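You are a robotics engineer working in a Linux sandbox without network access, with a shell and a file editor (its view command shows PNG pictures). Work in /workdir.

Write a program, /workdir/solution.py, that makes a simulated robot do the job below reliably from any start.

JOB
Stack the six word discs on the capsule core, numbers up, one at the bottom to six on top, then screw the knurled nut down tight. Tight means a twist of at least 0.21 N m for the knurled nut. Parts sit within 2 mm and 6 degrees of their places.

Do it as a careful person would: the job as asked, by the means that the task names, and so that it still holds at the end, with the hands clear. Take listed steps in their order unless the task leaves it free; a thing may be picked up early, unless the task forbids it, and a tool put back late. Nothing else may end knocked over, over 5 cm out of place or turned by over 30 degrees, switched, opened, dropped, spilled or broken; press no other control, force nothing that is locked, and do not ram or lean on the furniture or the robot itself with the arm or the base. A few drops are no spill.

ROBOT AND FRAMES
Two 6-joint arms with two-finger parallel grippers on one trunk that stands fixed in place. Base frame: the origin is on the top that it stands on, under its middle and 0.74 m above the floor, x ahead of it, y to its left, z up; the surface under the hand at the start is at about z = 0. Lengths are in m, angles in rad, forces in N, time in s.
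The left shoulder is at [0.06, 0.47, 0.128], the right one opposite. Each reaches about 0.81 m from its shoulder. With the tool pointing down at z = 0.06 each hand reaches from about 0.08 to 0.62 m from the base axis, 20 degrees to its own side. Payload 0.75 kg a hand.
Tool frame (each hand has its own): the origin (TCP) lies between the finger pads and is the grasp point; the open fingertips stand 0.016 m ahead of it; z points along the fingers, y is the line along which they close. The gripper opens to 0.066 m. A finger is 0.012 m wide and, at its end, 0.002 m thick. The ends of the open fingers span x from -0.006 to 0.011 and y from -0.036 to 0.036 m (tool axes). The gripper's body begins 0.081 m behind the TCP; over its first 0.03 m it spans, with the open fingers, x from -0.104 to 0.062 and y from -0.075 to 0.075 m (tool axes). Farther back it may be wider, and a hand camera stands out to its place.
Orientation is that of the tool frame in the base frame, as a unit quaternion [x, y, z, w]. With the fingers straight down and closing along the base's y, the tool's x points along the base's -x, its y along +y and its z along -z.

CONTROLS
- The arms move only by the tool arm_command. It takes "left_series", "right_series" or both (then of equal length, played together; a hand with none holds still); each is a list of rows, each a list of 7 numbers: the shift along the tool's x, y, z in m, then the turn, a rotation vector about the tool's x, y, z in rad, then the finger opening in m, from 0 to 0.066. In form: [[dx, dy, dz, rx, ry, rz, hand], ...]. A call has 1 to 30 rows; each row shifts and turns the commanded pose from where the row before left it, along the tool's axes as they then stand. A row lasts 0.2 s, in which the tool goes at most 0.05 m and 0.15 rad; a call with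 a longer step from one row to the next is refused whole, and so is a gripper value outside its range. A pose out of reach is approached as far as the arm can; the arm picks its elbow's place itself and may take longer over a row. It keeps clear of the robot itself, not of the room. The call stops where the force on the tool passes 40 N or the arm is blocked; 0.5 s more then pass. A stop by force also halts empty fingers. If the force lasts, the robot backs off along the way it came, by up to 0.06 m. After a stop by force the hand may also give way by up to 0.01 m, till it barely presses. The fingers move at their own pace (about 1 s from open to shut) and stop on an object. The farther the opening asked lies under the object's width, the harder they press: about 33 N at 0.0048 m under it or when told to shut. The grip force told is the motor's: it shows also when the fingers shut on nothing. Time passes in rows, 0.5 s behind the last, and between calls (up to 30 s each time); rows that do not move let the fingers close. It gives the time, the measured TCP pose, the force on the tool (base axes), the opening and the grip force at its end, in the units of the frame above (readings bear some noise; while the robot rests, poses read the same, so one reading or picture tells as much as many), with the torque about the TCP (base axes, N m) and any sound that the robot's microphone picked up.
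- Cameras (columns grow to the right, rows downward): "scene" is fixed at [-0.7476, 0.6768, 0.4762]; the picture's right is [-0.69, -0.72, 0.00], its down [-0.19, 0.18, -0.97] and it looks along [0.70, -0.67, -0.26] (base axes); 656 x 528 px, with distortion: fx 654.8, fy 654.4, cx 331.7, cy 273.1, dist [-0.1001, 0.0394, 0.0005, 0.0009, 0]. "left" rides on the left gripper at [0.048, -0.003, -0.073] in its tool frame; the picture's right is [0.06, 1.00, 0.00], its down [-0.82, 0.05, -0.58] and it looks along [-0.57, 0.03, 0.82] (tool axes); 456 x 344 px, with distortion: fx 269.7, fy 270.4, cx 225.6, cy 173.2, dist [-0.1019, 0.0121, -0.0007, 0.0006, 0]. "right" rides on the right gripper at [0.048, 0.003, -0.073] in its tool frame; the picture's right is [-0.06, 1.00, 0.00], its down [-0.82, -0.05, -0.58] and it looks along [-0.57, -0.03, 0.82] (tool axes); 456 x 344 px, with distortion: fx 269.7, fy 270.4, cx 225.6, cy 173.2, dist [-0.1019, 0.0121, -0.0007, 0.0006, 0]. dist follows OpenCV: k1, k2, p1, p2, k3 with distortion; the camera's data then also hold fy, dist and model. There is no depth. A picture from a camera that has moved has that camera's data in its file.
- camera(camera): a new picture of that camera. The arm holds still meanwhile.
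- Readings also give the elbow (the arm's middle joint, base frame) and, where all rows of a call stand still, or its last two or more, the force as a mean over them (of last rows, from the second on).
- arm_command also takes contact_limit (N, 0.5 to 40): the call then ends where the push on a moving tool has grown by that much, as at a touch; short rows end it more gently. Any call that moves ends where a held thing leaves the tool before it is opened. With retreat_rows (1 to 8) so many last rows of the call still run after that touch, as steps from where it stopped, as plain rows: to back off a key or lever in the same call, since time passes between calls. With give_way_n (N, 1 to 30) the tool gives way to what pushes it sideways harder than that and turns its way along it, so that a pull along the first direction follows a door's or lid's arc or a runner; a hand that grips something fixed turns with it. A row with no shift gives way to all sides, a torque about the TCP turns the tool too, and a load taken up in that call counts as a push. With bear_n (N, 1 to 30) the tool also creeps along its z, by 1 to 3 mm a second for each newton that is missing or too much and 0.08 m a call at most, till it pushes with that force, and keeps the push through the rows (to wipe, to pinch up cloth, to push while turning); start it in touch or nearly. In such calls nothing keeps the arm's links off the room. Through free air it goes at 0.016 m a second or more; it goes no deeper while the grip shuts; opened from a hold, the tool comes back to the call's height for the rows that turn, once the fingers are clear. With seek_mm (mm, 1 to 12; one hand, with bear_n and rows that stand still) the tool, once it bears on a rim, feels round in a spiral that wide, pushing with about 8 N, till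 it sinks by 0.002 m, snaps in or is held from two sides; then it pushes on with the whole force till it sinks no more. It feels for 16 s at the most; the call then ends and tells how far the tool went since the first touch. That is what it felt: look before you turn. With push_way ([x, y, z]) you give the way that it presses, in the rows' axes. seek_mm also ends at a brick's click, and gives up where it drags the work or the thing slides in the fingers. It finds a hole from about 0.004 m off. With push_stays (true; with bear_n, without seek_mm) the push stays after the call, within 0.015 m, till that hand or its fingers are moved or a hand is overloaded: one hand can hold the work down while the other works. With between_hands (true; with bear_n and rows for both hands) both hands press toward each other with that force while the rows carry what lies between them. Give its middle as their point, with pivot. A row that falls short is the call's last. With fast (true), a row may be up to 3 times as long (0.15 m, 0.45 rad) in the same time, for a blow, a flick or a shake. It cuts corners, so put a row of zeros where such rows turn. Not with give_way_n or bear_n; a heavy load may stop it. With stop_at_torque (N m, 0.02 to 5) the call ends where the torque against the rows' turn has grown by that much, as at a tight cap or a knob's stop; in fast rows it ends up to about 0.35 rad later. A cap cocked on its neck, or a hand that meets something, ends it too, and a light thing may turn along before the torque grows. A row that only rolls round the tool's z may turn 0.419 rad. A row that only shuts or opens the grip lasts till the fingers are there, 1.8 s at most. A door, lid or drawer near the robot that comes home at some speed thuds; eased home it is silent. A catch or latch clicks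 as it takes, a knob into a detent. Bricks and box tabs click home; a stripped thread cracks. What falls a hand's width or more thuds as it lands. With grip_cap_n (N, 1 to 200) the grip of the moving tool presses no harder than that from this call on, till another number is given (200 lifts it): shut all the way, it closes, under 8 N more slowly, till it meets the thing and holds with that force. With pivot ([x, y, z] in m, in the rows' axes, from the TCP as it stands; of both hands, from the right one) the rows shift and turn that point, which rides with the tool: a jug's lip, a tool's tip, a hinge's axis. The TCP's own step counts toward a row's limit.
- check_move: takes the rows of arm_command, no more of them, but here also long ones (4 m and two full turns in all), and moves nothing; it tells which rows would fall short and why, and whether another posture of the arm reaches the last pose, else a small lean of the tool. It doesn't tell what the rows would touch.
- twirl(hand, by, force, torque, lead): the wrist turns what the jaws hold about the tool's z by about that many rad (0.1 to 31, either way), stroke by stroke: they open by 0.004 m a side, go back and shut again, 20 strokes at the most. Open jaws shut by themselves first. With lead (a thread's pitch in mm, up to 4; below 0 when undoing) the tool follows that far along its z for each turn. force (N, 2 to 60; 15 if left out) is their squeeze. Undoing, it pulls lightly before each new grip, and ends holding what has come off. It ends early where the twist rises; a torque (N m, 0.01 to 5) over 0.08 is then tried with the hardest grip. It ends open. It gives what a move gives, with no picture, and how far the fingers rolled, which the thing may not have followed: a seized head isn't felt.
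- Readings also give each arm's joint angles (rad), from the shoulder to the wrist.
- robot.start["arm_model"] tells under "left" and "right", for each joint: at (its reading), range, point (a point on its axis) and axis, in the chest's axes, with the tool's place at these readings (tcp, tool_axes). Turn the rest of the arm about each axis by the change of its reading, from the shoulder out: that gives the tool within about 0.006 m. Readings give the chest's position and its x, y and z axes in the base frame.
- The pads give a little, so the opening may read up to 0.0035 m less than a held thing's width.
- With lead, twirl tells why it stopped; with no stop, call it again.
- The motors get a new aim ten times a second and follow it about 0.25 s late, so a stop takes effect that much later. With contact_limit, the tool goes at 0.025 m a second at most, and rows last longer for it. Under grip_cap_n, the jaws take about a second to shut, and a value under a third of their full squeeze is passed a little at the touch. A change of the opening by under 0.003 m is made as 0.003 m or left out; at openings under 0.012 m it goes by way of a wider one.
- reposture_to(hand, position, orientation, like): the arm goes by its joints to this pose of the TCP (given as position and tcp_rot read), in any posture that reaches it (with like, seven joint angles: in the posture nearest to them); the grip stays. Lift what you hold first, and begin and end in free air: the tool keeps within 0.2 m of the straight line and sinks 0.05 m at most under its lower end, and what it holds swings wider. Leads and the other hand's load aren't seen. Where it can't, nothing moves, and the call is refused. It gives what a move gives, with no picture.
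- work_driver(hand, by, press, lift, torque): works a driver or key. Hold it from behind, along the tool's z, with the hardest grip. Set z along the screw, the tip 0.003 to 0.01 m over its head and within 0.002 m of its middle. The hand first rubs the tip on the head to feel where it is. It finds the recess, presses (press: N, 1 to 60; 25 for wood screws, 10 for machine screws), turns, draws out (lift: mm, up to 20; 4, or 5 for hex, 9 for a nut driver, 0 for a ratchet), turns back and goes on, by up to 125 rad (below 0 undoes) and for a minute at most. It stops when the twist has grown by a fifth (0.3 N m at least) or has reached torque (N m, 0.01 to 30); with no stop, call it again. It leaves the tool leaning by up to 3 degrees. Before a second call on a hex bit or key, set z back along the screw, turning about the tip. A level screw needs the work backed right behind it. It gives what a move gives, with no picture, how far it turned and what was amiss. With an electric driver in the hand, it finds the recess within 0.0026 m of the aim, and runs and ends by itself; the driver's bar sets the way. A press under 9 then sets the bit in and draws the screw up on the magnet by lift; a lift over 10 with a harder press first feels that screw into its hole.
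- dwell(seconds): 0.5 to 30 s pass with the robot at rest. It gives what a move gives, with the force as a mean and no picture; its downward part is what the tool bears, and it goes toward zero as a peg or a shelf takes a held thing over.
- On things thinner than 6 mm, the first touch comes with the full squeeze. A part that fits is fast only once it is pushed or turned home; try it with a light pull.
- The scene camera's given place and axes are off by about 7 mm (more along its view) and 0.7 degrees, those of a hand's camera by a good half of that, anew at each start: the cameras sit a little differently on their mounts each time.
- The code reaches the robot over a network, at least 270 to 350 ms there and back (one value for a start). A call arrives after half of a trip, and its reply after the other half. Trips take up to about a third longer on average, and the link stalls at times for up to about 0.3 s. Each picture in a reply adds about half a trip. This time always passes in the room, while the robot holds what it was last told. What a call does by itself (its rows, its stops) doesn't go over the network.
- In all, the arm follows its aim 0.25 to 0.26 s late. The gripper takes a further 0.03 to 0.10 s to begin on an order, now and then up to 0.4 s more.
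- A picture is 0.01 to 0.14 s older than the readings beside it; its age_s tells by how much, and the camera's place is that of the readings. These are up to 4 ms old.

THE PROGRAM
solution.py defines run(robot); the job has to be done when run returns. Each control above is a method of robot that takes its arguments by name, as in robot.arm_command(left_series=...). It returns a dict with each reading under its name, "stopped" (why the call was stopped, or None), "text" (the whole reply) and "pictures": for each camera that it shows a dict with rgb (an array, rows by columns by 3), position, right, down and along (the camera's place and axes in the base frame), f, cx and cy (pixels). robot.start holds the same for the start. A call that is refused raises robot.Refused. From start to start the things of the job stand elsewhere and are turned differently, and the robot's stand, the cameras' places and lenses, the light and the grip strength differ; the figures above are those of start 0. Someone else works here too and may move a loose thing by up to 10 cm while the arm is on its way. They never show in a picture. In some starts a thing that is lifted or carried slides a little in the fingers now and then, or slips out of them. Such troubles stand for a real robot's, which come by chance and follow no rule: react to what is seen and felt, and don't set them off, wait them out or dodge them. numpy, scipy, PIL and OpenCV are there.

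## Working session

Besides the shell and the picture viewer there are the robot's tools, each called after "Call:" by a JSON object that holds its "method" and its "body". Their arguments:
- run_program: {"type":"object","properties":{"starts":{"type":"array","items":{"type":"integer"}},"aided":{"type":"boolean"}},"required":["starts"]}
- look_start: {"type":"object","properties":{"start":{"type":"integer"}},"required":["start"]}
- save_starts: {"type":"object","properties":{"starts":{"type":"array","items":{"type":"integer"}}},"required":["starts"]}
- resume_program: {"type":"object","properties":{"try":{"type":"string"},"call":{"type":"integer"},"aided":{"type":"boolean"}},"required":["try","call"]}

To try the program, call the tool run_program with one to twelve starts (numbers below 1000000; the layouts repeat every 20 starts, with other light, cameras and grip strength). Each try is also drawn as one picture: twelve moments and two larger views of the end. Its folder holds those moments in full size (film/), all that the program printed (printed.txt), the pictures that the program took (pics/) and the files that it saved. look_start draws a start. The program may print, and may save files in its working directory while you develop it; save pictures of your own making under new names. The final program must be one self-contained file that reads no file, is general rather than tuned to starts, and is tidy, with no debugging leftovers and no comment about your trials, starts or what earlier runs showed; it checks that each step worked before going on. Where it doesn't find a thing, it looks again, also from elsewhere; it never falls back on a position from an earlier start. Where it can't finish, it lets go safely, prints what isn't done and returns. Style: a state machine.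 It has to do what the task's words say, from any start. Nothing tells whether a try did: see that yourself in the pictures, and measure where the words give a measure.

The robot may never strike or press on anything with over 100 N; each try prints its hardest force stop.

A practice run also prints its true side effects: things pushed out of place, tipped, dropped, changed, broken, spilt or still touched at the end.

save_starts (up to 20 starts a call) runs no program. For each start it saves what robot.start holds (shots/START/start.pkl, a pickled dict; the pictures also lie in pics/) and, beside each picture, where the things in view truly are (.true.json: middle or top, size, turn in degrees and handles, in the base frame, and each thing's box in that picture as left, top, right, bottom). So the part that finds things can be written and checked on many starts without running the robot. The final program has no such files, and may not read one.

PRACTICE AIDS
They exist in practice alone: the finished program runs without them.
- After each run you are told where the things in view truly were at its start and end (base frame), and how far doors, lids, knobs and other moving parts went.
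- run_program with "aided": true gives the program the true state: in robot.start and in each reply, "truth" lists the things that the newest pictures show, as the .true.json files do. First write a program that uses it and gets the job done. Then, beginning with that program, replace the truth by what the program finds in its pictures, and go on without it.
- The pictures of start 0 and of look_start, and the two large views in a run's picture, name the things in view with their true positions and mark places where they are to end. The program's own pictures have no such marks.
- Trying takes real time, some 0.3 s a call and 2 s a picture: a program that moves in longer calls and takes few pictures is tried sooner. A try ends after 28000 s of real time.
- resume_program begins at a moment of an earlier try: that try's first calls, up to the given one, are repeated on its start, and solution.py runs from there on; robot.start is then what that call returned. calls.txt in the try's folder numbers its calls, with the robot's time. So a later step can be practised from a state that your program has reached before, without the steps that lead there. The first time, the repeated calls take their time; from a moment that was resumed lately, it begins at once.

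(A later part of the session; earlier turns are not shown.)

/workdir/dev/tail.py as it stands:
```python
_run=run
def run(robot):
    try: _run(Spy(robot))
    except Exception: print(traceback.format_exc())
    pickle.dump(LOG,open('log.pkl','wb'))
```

```bash
cd /workdir && sed -n 420,620p src/40_job.py; echo ------; diff src_v2/40_job.py src/40_job.py; diff src_v2/30_arm.py src/30_arm.py; diff src_v2/10_head.py src/10_head.py
```

```text
        self.arm.grip(WIDE_OPEN)

    def set_down(self):
        """Lay the part on a free piece of the table, to take it anew."""
        self.tries += 1
        self.lay_down()
        return State.FIND_PART if self.tries < MOST_TRIES else State.FINISH

    def lay_down(self):
        """Choose a spot that is within reach, far from the other parts and seen to be bare, and let go on it."""
        arm, core, picture = self.arm, self.holder.position, self.arm.look()
        taken = [core] + self.places + [seen.pose.position for seen in self.sightings]
        spots = [np.array([x, y, core[2]]) for x in np.arange(0.12, 0.21, 0.02) for y in np.arange(-0.34, 0.35, 0.02)]
        for hand, lean in ((arm, self.lean), (self.arms[int(core[1] < 0)], 0.0)):
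            spots = [spot for spot in spots
                     if hand.chain.stretch(Pose(spot + UP * 0.03, hand.stance(lean))) < EASY_STRETCH - 0.01]
        spot = max(spots, key=lambda spot: min(0.08, *(flat_distance(spot, other) for other in taken))
                   - 0.01 * flat_distance(spot, core)
                   - 0.05 * (crowding(picture, spot, 0.0) + crowding(picture, spot, np.pi / 2)))
        arm.travel(self.carrying(spot + UP * 0.02))
        arm.go(self.carrying(spot + UP * 0.004), pace=0.006)
        arm.settle(self.carrying(spot).position, 0.01, 0.001)
        self.release()
        self.hints = [spot]

    # ------------------------------------------------------------ the nut

    def seat_nut(self):
        """Set the nut on the core's tip and start its thread. If it has not caught, it wanders as it turns.

        The core is loose in its socket and would come up with the nut, so the nut is not lifted again.
        """
        try:
            for attempt in range(4):
                self.centre_on_tip()
                if attempt:
                    self.arm.feel_for_hole()
                    self.centre_on_tip()
                self.strokes, self.twists, start = 0, [], self.arm.angles[5]
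                state = self.stroke()
                self.measure(0.008)
                if np.linalg.norm(self.off_tip()[:2]) < 0.0025 + 0.0004 * attempt:
                    return state
                self.arm.roll(start - self.arm.angles[5], 0.3)
            raise Trouble("its thread does not catch")
        finally:
            self.held = None

    def centre_on_tip(self):
        for approach in range(MOST_APPROACHES):
            self.lower_over_tip(-0.003)
            self.measure(0.006)
            miss = self.off_tip() * [1, 1, 0]
            if np.linalg.norm(miss) < 0.0015 + 0.0003 * approach:
                return
            self.arm.nudge(UP * 0.001 - miss)
        raise Trouble("it does not sit on the core's tip")

    def stroke(self):
        """Turn the nut as far as the wrist goes, pressing on it while the thread starts."""
        self.strokes += 1
        press = {"bear_n": 3} if self.strokes <= 2 else {}
        stop = self.arm.roll(WRIST_SWING - self.arm.angles[5], 0.3, stop_at_torque=SEATING_TWIST,
                             grip_cap_n=LIGHT_SQUEEZE, **press)
        return State.TIGHTEN if stop else State.RUN_DOWN

    def run_down(self):
        if self.strokes >= MOST_STROKES:
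            self.strokes = 0
            raise Trouble("it turns on without seating")
        self.regrip_nut(LIGHT_SQUEEZE)
        return self.stroke()

    def tighten(self):
        """Turn in small steps with the hardest grip, until the twist is there or the fingers wander.

        On the knurl the fingers slip and catch by turns, so a weak grip needs a longer way.
        """
        arm = self.arm
        self.regrip_nut(FULL_SQUEEZE)
        start, readings, twist = arm.pose.position, [0.0], 0.0
        while len(readings) < 30 and twist < AIMED_TWIST and flat_distance(arm.pose.position, start) < 0.0025:
            stop = arm.roll(0.03, rest=2)
            readings.append(arm.moment[2] - WRIST_FRICTION)
            twist = max(twist, np.mean(readings[-2:]))
            if stop:
                break
        if twist < SEATING_TWIST:
            return State.RUN_DOWN
        self.twists.append(twist)
        if len(self.twists) % 4 and (len(self.twists) < 2 or max(self.twists) < AIMED_TWIST):
            return State.TIGHTEN
        self.release()
        return State.INSPECT

    def regrip_nut(self, squeeze):
        """Open, swing the wrist back, centre the fingers on the nut by sight and shut them."""
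        arm, place = self.arm, self.arm.pose.position
        arm.grip(WIDE_OPEN)
        arm.settle(place, 0.005, 0.005)
        stop = arm.roll(-WRIST_SWING - arm.angles[5])
        if stop:
            raise Trouble(stop)
        nut = self.nut_on_core(arm.look())
        if nut is None:
            raise Trouble("it does not show on the core")
        self.tops.append(nut.position[2] - self.holder.position[2])
        goal = np.r_[(nut.position - arm.pose.axes[:, 0] * 0.001)[:2], self.holder.position[2] + SCREWING_HEIGHT]
        if not (arm.settle(goal, 0.0012, 0.002) or arm.settle(goal, 0.002, 0.003)):
            raise Trouble("the fingers do not come to rest around it")
        arm.grip(0.0, grip_cap_n=squeeze)
        if not self.gripping():
            raise Trouble(f"the fingers shut to {arm.gap * 1000:.0f} mm")

    def nut_on_core(self, picture):
        """The pose of the nut's top if the picture shows it on the core, else None."""
        top = self.holder.place(UP * (NUT_STARTED + NUT_SEATED) / 2)
        fit = fit_part(picture, NUT_TOP, upright(top), picture.fingers, 0.007, 0.008)
        if fit.support < LEAST_SUPPORT or read_face(picture, fit.pose, picture.fingers).printed:
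            return None
        self.track_holder(picture, fit.pose.place(prism(DISC.radius, -0.02, 0.0)), 0.005)
        return fit.pose

    # ------------------------------------------------------------ checks and troubles

    def inspect(self):
        """See what is on top of the core, and go on from there."""
        picture = self.view_core()
        if self.part == NUT:
            return self.inspect_nut(picture)
        top = self.holder.place(UP * (self.stack_top() + DISC.height))
        hidden = behind_shaft(picture, self.holder, self.stack_top() + DISC.height)
        fit = fit_part(picture, DISC, upright(top), hidden, 0.004, 0.012, 0.05)
        face = read_face(picture, fit.pose, hidden)
        if fit.support > LEAST_SUPPORT and face.printed and (disc_by_colour(face.colour) or GREY_DISC) == self.part:
            if fit.pose.position[2] > top[2] + 0.008:
                raise Trouble("it hangs high on the core")
            self.part, self.tries, self.hints, self.refuted, self.yaws = self.part + 1, 0, [], [], []
        else:
            self.note(picture)
        self.plumb(picture)
        return State.FIND_PART

    def inspect_nut(self, picture):
        nut = self.nut_on_core(picture)
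        if nut is None:
            self.plumb(picture)
            self.note(picture)
            return State.FIND_PART
        self.done = max(self.twists, default=0.0) >= TIGHT_TWIST and min(self.tops[-3:]) < NUT_STARTED - 0.0025
        self.tries += 1
        if self.tries >= MOST_TRIES or (self.done and max(self.twists) > TIGHT_TWIST + 0.03):
            return State.FINISH
        place = self.holder.place(UP * SCREWING_HEIGHT)
        self.arm.go(Pose(place + UP * 0.035, self.arm.stance()), Pose(place, self.arm.stance()), pace=0.01)
        return State.RUN_DOWN

    def recover(self):
        """Keep a part that is still in the fingers; otherwise let go and take stock."""
        if self.holder is None:
            return State.PREPARE
        self.part_hands()
        if self.held is not None and self.gripping():
            return State.CARRY if self.tries % 3 else State.SET_DOWN
        self.hints.insert(0, self.arm.pose.position)
        self.arm.grip(max(self.arm.opening, PICK_OPENING))
        self.arm.rise()
        self.release()
        return State.INSPECT

    def finish(self):
        """Let go of everything, draw the hand clear and tell what is left undone."""
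        try:
            self.part_hands()
            if self.held is not None and self.gripping():
                self.lay_down()
            if self.arm:
                self.release()
                self.arm.park()
        except (Trouble, self.robot.Refused) as trouble:
            print(f"The hand could not be drawn clear: {trouble}")
        if self.done:
            print(f"Done: six discs are stacked and the nut has taken a twist of about {max(self.twists):.2f} N m.")
        else:
            left = [f"stacking disc {disc}" for disc in range(self.part, NUT)] + ["screwing the knurled nut down tight"]
            print("Not done:", ", ".join(left))
        return State.END


def run(robot):
    Job(robot).run()
------
126,127c126,127
<         """Viewpoints that together cover the table, as pairs of an arm and a position."""
<         return [(arm, np.array([0.22, y * arm.outward, 0.2]))
---
>         """Viewpoints that together cover the table, as pairs of an arm and a position; other ones at each try."""
>         return [(arm, np.array([(0.22, 0.18, 0.25)[self.tries % 3], y * arm.outward, 0.2]))
129c129
<                 for y in np.linspace(0.03, 0.48, 6)]
---
>                 for y in np.linspace(0.02, 0.47, 7)]
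132c132
<         """Two viewpoints that look inward onto a place, short of where the leaflet may stand."""
---
>         """Two viewpoints that look inward onto a place, clear of the robot and of where the leaflet may stand."""
134,135c134,135
<         x, y = np.clip(point[0], 0.18, 0.26), min(point[1] * arm.outward, 0.44)
<         return [(arm, np.array([x, (y + aside) * arm.outward, 0.17])) for aside in (0.07, 0.0)]
---
>         return [(arm, np.array([np.clip(point[0], np.interp(y, VIEW_YS, NEAREST_VIEW_XS), 0.26), y * arm.outward, 0.17]))
>                 for y in min(point[1] * arm.outward, 0.44) + np.array([0.07, 0.0])]
163c163
<             if any(np.linalg.norm(other.eye - seen.eye) > 0.05
---
>             if any(np.linalg.norm(other.eye - seen.eye) > 0.04
344c344
<         offset = DISC_OFFSET * [1, self.arm.outward, 1] * (self.part != NUT)
---
>         offset = self.arm.pose.axes @ (HELD_OFFSET * [1, self.arm.outward, 1])
448c448
<         """Set the nut on the core's tip and start its thread.
---
>         """Set the nut on the core's tip and start its thread. If it has not caught, it wanders as it turns.
452d451
<         self.strokes, self.twists = 0, []
454,461c453,464
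<             for approach in range(MOST_APPROACHES):
<                 self.lower_over_tip(-0.003)
<                 self.measure(0.003)
<                 miss = self.off_tip() * [1, 1, 0]
<                 if np.linalg.norm(miss) < 0.002 + 0.0003 * approach:
<                     return self.stroke()
<                 self.arm.nudge(UP * 0.001 - miss)
<             raise Trouble("it does not sit on the core's tip")
---
>             for attempt in range(4):
>                 self.centre_on_tip()
>                 if attempt:
>                     self.arm.feel_for_hole()
>                     self.centre_on_tip()
>                 self.strokes, self.twists, start = 0, [], self.arm.angles[5]
>                 state = self.stroke()
>                 self.measure(0.008)
>                 if np.linalg.norm(self.off_tip()[:2]) < 0.0025 + 0.0004 * attempt:
>                     return state
>                 self.arm.roll(start - self.arm.angles[5], 0.3)
>             raise Trouble("its thread does not catch")
463a467,476
> 
>     def centre_on_tip(self):
>         for approach in range(MOST_APPROACHES):
>             self.lower_over_tip(-0.003)
>             self.measure(0.006)
>             miss = self.off_tip() * [1, 1, 0]
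>             if np.linalg.norm(miss) < 0.0015 + 0.0003 * approach:
>                 return
>             self.arm.nudge(UP * 0.001 - miss)
>         raise Trouble("it does not sit on the core's tip")
251a252,256
>     def feel_for_hole(self):
>         """Press the held part on what it rests on, and rub it about until it drops in."""
>         self.send([], rest=2, bear_n=4, seek_mm=8, grip_cap_n=FULL_SQUEEZE)
>         self.forget_command()
> 
42a43
> VIEW_YS, NEAREST_VIEW_XS = (0.1, 0.18, 0.28, 0.36), (0.18, 0.1, 0.1, 0.18)
52,53c53,54
< # disc on its post, a disc flat on the table and the nut. A held disc looks nearer to the camera than
< # it is, by this much in the base frame for the left hand.
---
> # disc on its post, a disc flat on the table and the nut. A held part looks nearer to the camera than
> # it is, by this much in the left tool's frame.
56c57
< DISC_OFFSET = np.array([-0.00015, 0.0009, 0.0])
---
> HELD_OFFSET = np.array([0.0009, -0.00015, 0.0])
```

```bash
cd /workdir && cat src/20_vision.py
```

```text
# ---------------------------------------------------------------- pictures

class Picture:
    """A hand camera's picture, with the poses of the camera and the tool when it was taken."""

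    def __init__(self, data, camera, tool, gap):
        self.image = np.asarray(data["rgb"], np.float32)
        self.crisp = self.image - cv2.GaussianBlur(self.image, (0, 0), 3.0)
        self.focal = np.array([data["f"], data.get("fy", data["f"])], float)
        self.centre = np.array([data["cx"], data["cy"]], float)
        self.lens = np.array(data.get("dist", np.zeros(5)), float)
        self.camera, self.tool, self.gap = camera, tool, gap
        brightness = self.image.mean(axis=2)
        bright = brightness > 0.65 * np.percentile(brightness, 90)
        self.white = np.median(self.image[bright], axis=0)
        self.level = float(self.white.mean())
        self.grain = float(np.percentile(np.linalg.norm(self.crisp[bright], axis=1), 30))
        self.fingers = self.mask([])
        for side in (1, -1):
            a, b, c, d = self.project(tool.place(finger_outline(gap, side)))
            wedge = np.array([b + 900 * unit(a - b), b, c, c + 900 * unit(d - c)])
            cv2.fillConvexPoly(self.fingers, np.round(wedge).astype(np.int32), 1)
        self.fingers = cv2.dilate(self.fingers, np.ones((7, 7), np.uint8))

    def project(self, points):
        local = self.camera.local(points)
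        depth = np.maximum(local[..., 2], 0.01)
        x, y = np.clip(local[..., 0] / depth, -1.5, 1.5), np.clip(local[..., 1] / depth, -1.5, 1.5)
        k1, k2, p1, p2, k3 = self.lens
        r = x * x + y * y
        gain = 1 + r * (k1 + r * (k2 + r * k3))
        u = x * gain + 2 * p1 * x * y + p2 * (r + 2 * x * x)
        v = y * gain + p1 * (r + 2 * y * y) + 2 * p2 * x * y
        return np.stack([u, v], axis=-1) * self.focal + self.centre

    def pixel_size(self, point):
        return float(self.camera.local(point)[2] / self.focal[0])

    def sample(self, pixels, crisp=False):
        """The colours at these pixels; if crisp, less the soft shading around them."""
        grid = pixels.astype(np.float32).reshape(pixels.shape[0], -1, 2)
        values = cv2.remap(self.crisp if crisp else self.image, grid, None, cv2.INTER_LINEAR, borderMode=cv2.BORDER_REPLICATE)
        return values.reshape(pixels.shape[:-1] + (3,))

    def mask(self, solids, margin=0):
        """The pixels that these convex solids cover."""
        covered = np.zeros(self.image.shape[:2], np.uint8)
        for solid in solids:
            hull = cv2.convexHull(np.round(self.project(solid) * 16).astype(np.int32))
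            cv2.fillConvexPoly(covered, hull, 1, shift=4)
        return cv2.dilate(covered, np.ones((2 * margin + 1,) * 2, np.uint8))

    def shows(self, pixels, hidden):
        """Which of these pixels lie in the picture and outside the mask."""
        height, width = hidden.shape
        u, v = np.round(pixels[..., 0]).astype(int), np.round(pixels[..., 1]).astype(int)
        inside = (u > 2) & (u < width - 3) & (v > 2) & (v < height - 3)
        return inside & (hidden[np.clip(v, 0, height - 1), np.clip(u, 0, width - 1)] == 0)

    def outline(self, pose, solid, spacing=2.5):
        """Points on a convex solid's outline, in its own frame, with their outward normals."""
        pixels = self.project(pose.place(solid))
        first = cv2.convexHull(pixels.astype(np.float32), returnPoints=False).ravel()
        second = np.roll(first, -1)
        sides = pixels[second] - pixels[first]
        lengths = np.maximum(np.linalg.norm(sides, axis=1), 1e-6)
        ends = np.cumsum(lengths)
        along = np.linspace(0, ends[-1], int(np.clip(ends[-1] / spacing, 24, 200)), endpoint=False)
        side = np.searchsorted(ends, along, side="right")
        share = (1 - (ends[side] - along) / lengths[side])[:, None]
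        normals = unit(sides[side][:, ::-1] * [1, -1])
        return solid[first[side]] * (1 - share) + solid[second[side]] * share, normals

    def edges(self, pixels, normals, reach, polarity):
        """The offset of the edge along each normal, and its contrast.

        Polarity 1 asks for an edge that is brighter outside, -1 darker outside, 0 for any.
        """
        steps = np.arange(-reach - 1.5, reach + 1.51, 0.5)
        lines = pixels[:, None] + steps[None, :, None] * normals[:, None]
        sideways = normals[:, None, ::-1] * [1, -1]
        profile = sum(self.sample(lines + shift * sideways) for shift in (-1, 0, 1)) / 3
        change, steps = profile[:, 3:] - profile[:, :-3], (steps[3:] + steps[:-3]) / 2
        polarity = np.broadcast_to(polarity, len(pixels))[:, None]
        slope = np.where(polarity == 0, np.linalg.norm(change, axis=2) / np.sqrt(3),
                         change.mean(axis=2) * polarity)
        peaks = (slope[:, 1:-1] >= slope[:, :-2]) & (slope[:, 1:-1] >= slope[:, 2:])
        merit = np.where(peaks, slope[:, 1:-1], 0) * np.exp(-0.5 * (steps[1:-1] / reach) ** 2)
        best, rows = merit.argmax(axis=1) + 1, np.arange(len(pixels))
        before, peak, after = (slope[rows, best + k] for k in (-1, 0, 1))
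        fraction = (after - before) / np.maximum(2 * (2 * peak - before - after), 1e-6)
        contrast = np.where(merit.max(axis=1) > 0, peak, 0) / self.level
        return steps[best] + 0.5 * np.clip(fraction, -1, 1), contrast

    def plan_view(self, z, cell, hidden):
        """The picture laid out on the level z: its points, their colours and which are seen."""
        x, y, height = self.camera.position - z * UP
        span = 1.35 * height
        xs = np.arange(max(WORK_AREA[0], x - span), min(WORK_AREA[1], x + span), cell)
        ys = np.arange(max(WORK_AREA[2], y - span), min(WORK_AREA[3], y + span), cell)
        points = np.stack(np.broadcast_arrays(xs[None], ys[:, None], z), axis=-1)
        pixels = self.project(points)
        seen = self.shows(pixels, hidden) & (np.hypot(points[..., 0] - x, points[..., 1] - y) < span)
        return points, self.sample(pixels), seen


def camera_pose(data):
    return Pose(np.array(data["position"]), proper(np.array([data["right"], data["down"], data["along"]]).T))


def finger_outline(gap, side):
    return (FINGER_OUTLINE + [0, gap / 2, 0]) * [1, side, 1]


def strongest(score, least, spacing, most):
    """The row and column of the highest local peaks of a score map."""
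    peaks = (score >= cv2.dilate(score, np.ones((spacing, spacing), np.uint8))) & (score > least)
    return sorted(zip(*np.nonzero(peaks)), key=lambda cell: -score[cell])[:most]


@dataclass
class Fit:
    pose: Pose
    support: float   # the share of the visible outline that lies on an edge
    visible: float   # the share of the outline that is in view


def slide_onto_edges(picture, pose, contour, reach):
    """Shift a model across the view to where most of its outline lies on edges."""
    points, normals, polarity, _ = contour(pose)
    if len(points) < 12:
        return pose
    pixels = picture.project(pose.place(points))
    steps = np.arange(-reach, reach + 0.1, 1.5)
    shifts = np.stack(np.meshgrid(steps, steps), axis=-1).reshape(-1, 1, 2)
    change = picture.sample(pixels + shifts + 1.5 * normals) - picture.sample(pixels + shifts - 1.5 * normals)
    slope = np.where(polarity == 0, np.linalg.norm(change, axis=2) / np.sqrt(3), change.mean(axis=2) * polarity)
    best = shifts[np.tanh(slope / (0.15 * picture.level)).mean(axis=1).argmax(), 0]
    shift = picture.camera.axes[:, :2] @ best * picture.pixel_size(pose.position)
    return Pose(pose.position + shift, pose.axes)


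def fit_contour(picture, pose, contour, reaches, shift_slack, turn_slack, least_contrast):
    """Move a model until its outline lies on the picture's edges.

    contour(pose) gives the visible outline's points, normals and polarities, and its share of
    the whole. The slacks tell how far the model may plausibly be from the pose given.
    """
    guess = pose
    stiffness = 1 / np.r_[np.broadcast_to(shift_slack, 3), np.broadcast_to(turn_slack, 3)] ** 2
    for reach in reaches:
        points, normals, polarity, visible = contour(pose)
        if len(points) < 12:
            return Fit(pose, 0.0, 0.0)
        pixels = picture.project(pose.place(points))
        offsets, contrast = picture.edges(pixels, normals, reach, polarity)
        targets = pixels + offsets[:, None] * normals
        trust = np.clip(contrast / least_contrast - 0.7, 0, 1)
        for _ in range(4):
            world = pose.place(points)
            pixels = picture.project(world)
            miss = ((targets - pixels) * normals).sum(axis=1)
            slopes = np.stack([((picture.project(world + 1e-5 * axis) - pixels) * normals).sum(axis=1) / 1e-5
                               for axis in np.eye(3)], axis=1)
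            slopes = np.hstack([slopes, np.cross(world - pose.position, slopes)])
            weights = trust / (1 + (miss / (0.25 * reach)) ** 2)
            drift = np.r_[pose.position - guess.position, turn_vector(pose.axes @ guess.axes.T)]
            step = np.linalg.solve(slopes.T @ (slopes * weights[:, None]) + np.diag(stiffness),
                                   slopes.T @ (weights * miss) - stiffness * drift)
            pose = Pose(pose.position + step[:3], turn(step[3:]) @ pose.axes)
    return Fit(pose, float(np.mean((contrast > least_contrast) & (np.abs(miss) < 0.9))), visible)


# ---------------------------------------------------------------- what the pictures show

def fit_fingers(picture):
    """Where the fingertips, and so the tool, truly are in the picture."""
    def contour(pose):
        points, normals = [], []
        for side in (1, -1):
            corners = finger_outline(picture.gap, side)
            pixels = picture.project(pose.place(corners))
            for k in range(3):
                share = np.linspace(0.14, 0.86, 16)[:, None]
                points.append(corners[k] * (1 - share) + corners[k + 1] * share)
                normals.append(np.tile(unit(pixels[k + 1] - pixels[k])[::-1] * [-side, side], (16, 1)))
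        return np.vstack(points), np.vstack(normals), np.ones(96), 1.0

    fits = []
    for farther in (0.0, -0.005, 0.005, -0.01, 0.01):
        guess = Pose(picture.tool.position + farther * picture.camera.axes[:, 2], picture.tool.axes)
        guess = slide_onto_edges(picture, guess, contour, 30)
        fits.append(fit_contour(picture, guess, contour, (7, 5, 3, 2, 2), 0.01, 0.008, 0.08))
    return max(fits, key=lambda fit: fit.support)


def fit_holder(picture, pose, top, covers, turn_slack, search):
    """Fit the core's holder, which is stacked up to the height top; covers are solids in front of it."""
    def contour(pose):
        hidden = picture.fingers | picture.mask(covers + [pose.place(prism(DISC.radius, CORE_SEAT, top))], 4)
        solids = [pose.place(solid) for solid in HOLDER_SOLIDS]
        body = picture.mask(solids)
        collar = picture.mask(solids[1:] + [pose.place(prism(SHAFT_RADIUS, 0, CORE_TIP, 12))], 2)
        pieces, whole = [], 0
        for solid, polarity in [(s, 1) for s in HOLDER_SOLIDS] + [(b, -1) for b in HOLDER_BOLTS]:
            points, normals = picture.outline(pose, solid)
            pixels = picture.project(pose.place(points))
            beside = np.clip(pixels + 2 * normals, 3, np.array(body.shape[::-1]) - 4)
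            outer = picture.shows(beside, body if polarity > 0 else collar)
            keep = outer & picture.shows(pixels, hidden)
            pieces.append((points[keep], normals[keep], np.full(keep.sum(), polarity)))
            whole += outer.sum()
        points, normals, polarity = (np.concatenate(column) for column in zip(*pieces))
        return points, normals, polarity, len(points) / max(whole, len(points), 1)

    pose = slide_onto_edges(picture, pose, contour, search / picture.pixel_size(pose.position))
    return fit_contour(picture, pose, contour, (7, 5, 3, 2, 2), 0.02, turn_slack, 0.05)


def holder_guesses(picture):
    """Rough poses of dark things that are shaped like the holder."""
    cell = 0.002
    points, colours, seen = picture.plan_view(0.008, cell, picture.fingers)
    darkness = (np.clip((0.5 - colours.mean(axis=2) / picture.level) / 0.12, -1, 1) * seen).astype(np.float32)
    x, y = np.meshgrid(np.arange(-30, 31) * cell, np.arange(-30, 31) * cell)
    yaws, scores = np.radians(np.arange(0, 180, 12)), []
    for yaw in yaws:
        across, along = x * np.cos(yaw) + y * np.sin(yaw), y * np.cos(yaw) - x * np.sin(yaw)
        beyond = np.minimum(np.hypot(x, y) - 0.026, np.maximum(abs(across) - 0.012, abs(along) - 0.044))
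        inner, outer = (beyond < -0.001) & (np.hypot(x, y) > 0.019), (beyond > 0.004) & (beyond < 0.012)
        scores.append(cv2.filter2D(darkness, -1, inner / inner.sum() - outer / outer.sum(),
                                   borderType=cv2.BORDER_CONSTANT))
    scores = np.array(scores)
    return [upright(points[peak] * [1, 1, 0], yaws[scores[:, peak[0], peak[1]].argmax()])
            for peak in strongest(scores.max(axis=0), 0.8, 15, 4)]


def find_holder(picture, top=CORE_SEAT, known=None):
    """The best fit of the holder, or None; near a place where it is known to be, less has to show."""
    fits = []
    for guess in holder_guesses(picture) + [known] * bool(known):
        fit = fit_holder(picture, guess, top, [], (0.03, 0.03, 0.2), 0.012)
        fit = fit_holder(picture, fit.pose, top, [], (0.03, 0.03, 0.1), 0.0)
        expected = known and flat_distance(fit.pose.position, known.position) < 0.025
        if (fit.support > (0.62 if expected else 0.7) and fit.visible > (0.45 if expected else 0.6)
                and abs(fit.pose.position[2]) < 0.04 and slant(fit.pose.axes) < 0.2):
            fits.append(fit)
    return max(fits, key=lambda fit: fit.support * fit.visible, default=None)


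def plumb_holder(picture, pose, top):
    """Refit the holder, taking its lean from the top disc of a stack of this height; None if that does not show."""
    middle, pivot, eye = pose.place(UP * top), pose.place(UP * 0.008), picture.camera.position
    disc = fit_part(picture, DISC, Pose(middle, pose.axes), behind_shaft(picture, pose, top), 0.005, 0.003)
    sight = disc.pose.position - eye
    swing = swing_onto(pose.axes[:, 2], unit(eye + sight * (middle - eye)[2] / sight[2] - pivot))
    fit = fit_holder(picture, Pose(pivot + swing @ (pose.position - pivot), swing @ pose.axes), top, [],
                     (0.015, 0.015, 0.1), 0.0)
    return fit.pose if min(disc.support, fit.support) > LEAST_SUPPORT else None


def behind_shaft(picture, holder, top):
    """The pixels taken by the fingers and by the core's shaft above this height."""
    return picture.fingers | picture.mask([holder.place(prism(SHAFT_RADIUS, top, CORE_TIP, 12))], 2)


def part_contour(picture, shape, pose, hidden):
    """The rims of a part's face, and the far edges of its walls where these show."""
    points, normals = picture.outline(pose, prism(shape.radius, shape.bevel - shape.height, -shape.bevel))
    wall = points[:, 2] < -shape.bevel - 0.001
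    pieces = [picture.outline(pose, ring(shape.radius, -shape.bevel)), (points[wall], normals[wall]),
              picture.outline(pose, ring(shape.inner))]
    if shape is DISC:
        points, normals = picture.outline(pose, ring(shape.inner, -shape.height))
        sight = pose.local(picture.camera.position) - points
        through = np.linalg.norm((points + sight * shape.height / sight[:, 2:])[:, :2], axis=1) < shape.inner
        pieces.append((points[through], normals[through]))
    points, normals = (np.concatenate(column) for column in zip(*pieces))
    keep = picture.shows(picture.project(pose.place(points)), hidden)
    return points[keep], normals[keep], np.zeros(keep.sum()), keep.mean()


def search_part(picture, shape, pose, hidden, across, along, grain=0.8):
    """Try a part within these distances across and along the line of sight.

    Gives the best place at each distance from the camera, the best of them first.
    """
    points, normals, _, visible = part_contour(picture, shape, pose, hidden)
    if len(points) < 12:
        return [Fit(pose, 0.0, 0.0)]
    size, sight = picture.pixel_size(pose.position), unit(pose.position - picture.camera.position)
    middle = picture.project(pose.position)
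    spokes = picture.project(pose.place(points)) - middle
    distance = np.linalg.norm(pose.position - picture.camera.position)
    step = max(grain, across / size / 12)
    steps = np.arange(-int(across / size / step), int(across / size / step) + 1) * step
    shifts, fits = np.stack(np.meshgrid(steps, steps), axis=-1).reshape(-1, 1, 2), []
    for farther in np.linspace(-along, along, 2 * int(along / distance * np.abs(spokes).max() / grain) + 3):
        pixels = middle + spokes * distance / (distance + farther) + shifts
        inner, on, outer = (picture.sample(pixels + offset * normals, True) for offset in (-1.2, 0, 1.2))
        contrast = (cv2.blur(outer - inner, (3, 1)) ** 2).sum(axis=2)
        if shape.bevel:
            contrast += 2 * ((outer + inner - 2 * on) ** 2).sum(axis=2)
        score = np.tanh(np.sqrt(contrast) / (0.035 * picture.level + 6 * picture.grain)).mean(axis=1)
        shift = picture.camera.axes[:, :2] @ shifts[score.argmax(), 0] * size * (1 + farther / distance)
        fits.append(Fit(Pose(pose.position + sight * farther + shift, pose.axes), float(score.max()), visible))
    return sorted(fits, key=lambda fit: -fit.support)


def fit_part(picture, shape, pose, hidden, across, along, turn_slack=0.01):
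    """Fit a disc or the nut near this pose of its face. A bevel shows as a glint rather than an edge."""
    guesses = [fit.pose for fit in search_part(picture, shape, pose, hidden, across, along)[:3]]
    if shape.bevel:
        size = picture.pixel_size(guesses[0].position)
        return search_part(picture, shape, guesses[0], hidden, 1.6 * size, 8 * size, 0.2)[0]
    return max((fit_contour(picture, guess, lambda pose: part_contour(picture, shape, pose, hidden),
                            (2, 1.5, 1.5), 0.003, turn_slack, 0.02) for guess in guesses + [pose]),
               key=lambda fit: fit.support)


def fit_swung(picture, shape, pose, swings, search):
    """The best fit of a part that may be turned from this pose by any of these rotation vectors."""
    fits = [fit_part(picture, shape, Pose(pose.position, turn(swing) @ pose.axes), picture.fingers, search, search, 0.1)
            for swing in swings]
    return max(fits, key=lambda fit: fit.support - 0.2 * np.linalg.norm(turn_vector(fit.pose.axes @ pose.axes.T)))


def fit_held(picture, shape, pose):
    """Fit a part in the fingers, where it may have slid, or swung about the line of the pinch."""
    fit = fit_part(picture, shape, pose, picture.fingers, 0.003, 0.003, 0.1)
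    if fit.support > CLEAR_SUPPORT:
        return fit
    swung = fit_swung(picture, shape, pose, np.outer(np.linspace(-0.4, 0.4, 5), picture.tool.axes[:, 1]), 0.009)
    return swung if swung.support > fit.support + 0.03 else fit


@dataclass
class Face:
    colour: np.ndarray   # against the table's white
    printed: bool
    holed: bool


def read_face(picture, pose, hidden):
    """What the round face at this pose looks like."""
    pixels = picture.project(pose.place(np.array([ring(radius) for radius in np.linspace(0.0058, 0.0118, 6)])))
    seen = picture.shows(pixels, hidden)
    if seen.mean() < 0.2:
        return Face(np.zeros(3), False, False)
    colours = picture.sample(pixels) / picture.white
    shade = colours.mean(axis=2)
    middle = (picture.sample(picture.project(pose.place(ring(0.0022)))) / picture.white).mean(axis=1)
    detail = np.abs(shade - (np.roll(shade, 3, axis=1) + np.roll(shade, -3, axis=1)) / 2)
    chroma = np.ptp(colours[seen], axis=1)
    colour = np.median(colours[seen][chroma >= np.median(chroma)], axis=0)
    least = np.interp(np.linalg.norm(pose.position - picture.camera.position), PRINT_DISTANCES, LEAST_PRINT)
    return Face(colour, bool(np.percentile(detail[seen], 80) > least * max(colour.mean(), 0.05)),
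                bool(np.mean(middle < 0.75 * shade[0]) > 0.5))


def stands_alone(picture, pose, colour, hidden):
    """Whether a nut of this colour at this pose is a thing of its own.

    A drawing has lines around it, and a corner of the stand is as dark as much of its surroundings.
    """
    around = (picture.mask([pose.place(prism(0.024, -0.016, 0.002))])
              > (picture.mask([pose.place(prism(0.0155, -0.0145, 0.0))], 3) | hidden))
    detail = np.linalg.norm(cv2.GaussianBlur(picture.crisp, (0, 0), 0.7), axis=2)
    return (around.sum() > 20 and np.percentile(detail[around], 75) < 0.05 * picture.level
            and max(colour.max(), np.percentile(picture.image[around], 25) / picture.level) > 0.45)


def disc_by_colour(colour):
    """The number of the coloured disc that has this colour; None for a grey."""
    hue, saturation, _ = cv2.cvtColor(np.float32([[colour]]), cv2.COLOR_RGB2HSV)[0, 0]
    if saturation < 0.2:
        return None
    return min(DISC_HUES, key=lambda disc: abs(wrap(np.radians(hue - DISC_HUES[disc]))))


def round_spots(picture, hidden):
    """Rough poses of whatever is round and about as wide as a disc, best first."""
    cell = float(np.clip(0.005 * (picture.camera.position[2] - SEARCH_LEVEL), 0.0008, 0.0014))
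    points, colours, seen = picture.plan_view(SEARCH_LEVEL, cell, hidden)
    colours = cv2.GaussianBlur(colours / picture.level, (0, 0), 0.8)
    dx, dy = (cv2.Sobel(colours, cv2.CV_32F, *order, scale=0.125) for order in ((1, 0), (0, 1)))
    weight = (seen / ((dx * dx + dy * dy).sum(axis=2) + 0.025 ** 2)).astype(np.float32)
    cosine, sine = (dx * dx - dy * dy).sum(axis=2) * weight, (2 * dx * dy).sum(axis=2) * weight
    half = int(0.021 / cell)
    x, y = np.meshgrid(np.arange(-half, half + 1) * cell, np.arange(-half, half + 1) * cell)
    radii, scores, bearing = np.arange(0.0125, 0.0181, 0.0011), [], 2 * np.arctan2(y, x)
    for radius in radii:
        band = np.exp(-0.5 * ((np.hypot(x, y) - radius) / 0.0006) ** 2)
        scores.append(sum(cv2.filter2D(field, -1, band * wave / band.sum(), borderType=cv2.BORDER_CONSTANT)
                          for field, wave in ((cosine, np.cos(bearing)), (sine, np.sin(bearing)))))
    return [points[peak] for peak in strongest(np.max(scores, axis=0), 0.25, int(0.016 / cell), 14)]


def find_offered(picture, shape, expected):
    """Fit a part that the other hand holds out; the two arms' readings may disagree by centimetres."""
    table, view = upright(MEETING * [1, 1, 0] + UP * SEARCH_LEVEL), copy(picture)
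    view.camera = table.carry(expected.relative(picture.camera))
    spots = [expected.place(table.local(spot)) for spot in round_spots(view, picture.fingers)]
    fits = [fit_part(picture, shape, Pose(spot, expected.axes), picture.fingers, 0.004, 0.035, 0.1)
            for spot in [expected.position] + spots]
    return max(fits, key=lambda fit: fit.support * fit.visible
               - 20 * np.sum((fit.pose.position - expected.position) ** 2))


def fit_offered(picture, shape, pose):
    """Refit a part that the other hand holds out, with the way that it faces."""
    for step, search in ((0.16, 0.015), (0.08, 0.004)):
        swings = [np.zeros(3)] + [sign * step * axis for axis in pose.axes.T[:2] for sign in (1, -1)]
        fit = fit_swung(picture, shape, pose, swings, search)
        pose = fit.pose
    return fit


def crowding(picture, place, yaw):
    """How much of the room is dark, and so taken, that the fingers need beside a part at this place."""
    spots = np.array([[side * reach, aside, 0.0] for side in (1, -1)
                      for reach in np.arange(0.018, 0.042, 0.002) for aside in np.arange(-0.014, 0.015, 0.002)])
    weights = np.exp(-np.hypot(abs(spots[:, 0]) - 0.026, spots[:, 1]) / 0.008)
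    pixels = picture.project(upright(place, yaw).place(spots))
    dark = picture.sample(pixels).mean(axis=1) < 0.42 * picture.level
    return np.average(np.where(picture.shows(pixels, picture.fingers), dark, 0.1), weights=weights)


@dataclass
class Sighting:
    part: int
    pose: Pose
    overturned: bool
    eye: np.ndarray


def identify(picture, point, hidden, across, due, nut_support):
    """The disc or nut whose upper face lies about this far across the view from a point, or None.

    A grey face with a hole is the underside of the nut once that is due, and the grey disc before.
    """
    eye = picture.camera.position
    depth = 0.17 * np.linalg.norm(point - eye)
    fit = fit_part(picture, DISC, upright(point), hidden, across, depth)
    face = read_face(picture, fit.pose, hidden)
    grey_disc = due != NUT and fit.support > 0.7 and (face.printed or face.holed)
    part = disc_by_colour(face.colour) or (GREY_DISC if grey_disc else NUT)
    overturned = face.holed and due == NUT if part == NUT else not face.printed
    shape = shape_of(part, overturned)
    if part == NUT:
        fit = fit_part(picture, shape, upright(point), hidden, max(across, 0.008), depth)
        face = read_face(picture, fit.pose, hidden)
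        likely = face.holed if overturned else fit.support > nut_support and not (face.printed or face.holed)
        if not likely or not stands_alone(picture, fit.pose, face.colour, hidden):
            return None
    underside = fit.pose.position[2] - shape.height
    if fit.support < LEAST_SUPPORT or fit.visible < 0.6 or face.colour.max() < 0.15 or not -0.02 < underside < 0.045:
        return None
    return Sighting(part, fit.pose, overturned, eye)


def find_parts(picture, hidden, due):
    """Sightings of the discs and the nut that the picture shows."""
    found = [identify(picture, point, hidden, 0.002, due, 0.82) for point in round_spots(picture, hidden)]
    return [sighting for sighting in found if sighting]
```

```bash
cd /workdir && ls; ls runs 2>/dev/null | tail -30; cat dev/build.py; cat dev/p17.py; cat dev/sum.sh
```

```text
dev
pics
runs
shots
solution.py
src
src_v1
src_v2
start0
031_start101
032_start101
033_start101
034_start101
035_start63
036_start64
037_start62
038_start63
039_start64
040_start62
041_start114
041_start116
041_start120
041_start121
041_start122
041_start123
041_start124
041_start125
041_start126
041_start127
041_start128
041_start129
042_start116
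043_start121
044_start128
045_start116
046_start116
047_start116
048_start121
049_start121
import sys,glob
# usage: build.py [final | extra dev files...]
parts=sorted(glob.glob('/workdir/src/*.py'))
s=''.join(open(p).read() for p in parts)
if sys.argv[1:]!=['final']:
    for f in ['dev/trace.py']+sys.argv[1:]+['dev/tail.py']: s+='\n\n'+open('/workdir/'+f).read()
open('/workdir/solution.py','w').write(s)
# resume with the nut in the fingers above the core; optional bias of the first aim
def run(robot):
    j=resumed(robot,SIDE); a=j.arm
    j.held=Pose(NUT_HOLD*[1,1,0.6],np.diag([-1.,1,-1])); j.viewed=(a,0.0)
    aim=j.aim
    j.aim=lambda: aim()+np.array(BIAS)/1000
    hook(Job,'centre_on_tip',after=lambda j,r: print('centred',CALLS[0],mm(Job.off_tip(j)),truth()))
    hook(Job,'stroke',after=lambda j,r: j.strokes==1 and (j.arm.look(),print('stroked',CALLS[0],truth())))
    hook(Arm,'feel_for_hole',after=lambda a,r: (a.look(),print('felt',CALLS[0],truth())))
    j.prepare=lambda: State.CARRY
    def stop():
        a.grip(WIDE_OPEN); a.look(); print('opened',truth()); return State.END
    j.run_down=stop
    j.run()
for d in runs/$1*; do echo "--- $d $(grep -c 'LEARN.*False' $d/trace.txt) touches; $(grep twists $d/trace.txt | tail -1 | sed 's/.*twists//') $(grep 'grip 0 gap' $d/trace.txt | tail -1 | awk '{print $7}') N"; grep -v "^   \|^==\|^Done" $d/trace.txt | cut -c1-150;  grep "^==" $d/trace.txt | awk '{printf "%s%s ", substr($2,1,4), $4}' | sed -E 's/FIND([1-6]) PICK[1-6] CARR[1-6] ALIG[1-6] THRE[1-6] INSP[1-6] /ok\1 /g; s/(RUN_7 )+/RUN+ /g'; echo; done
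```

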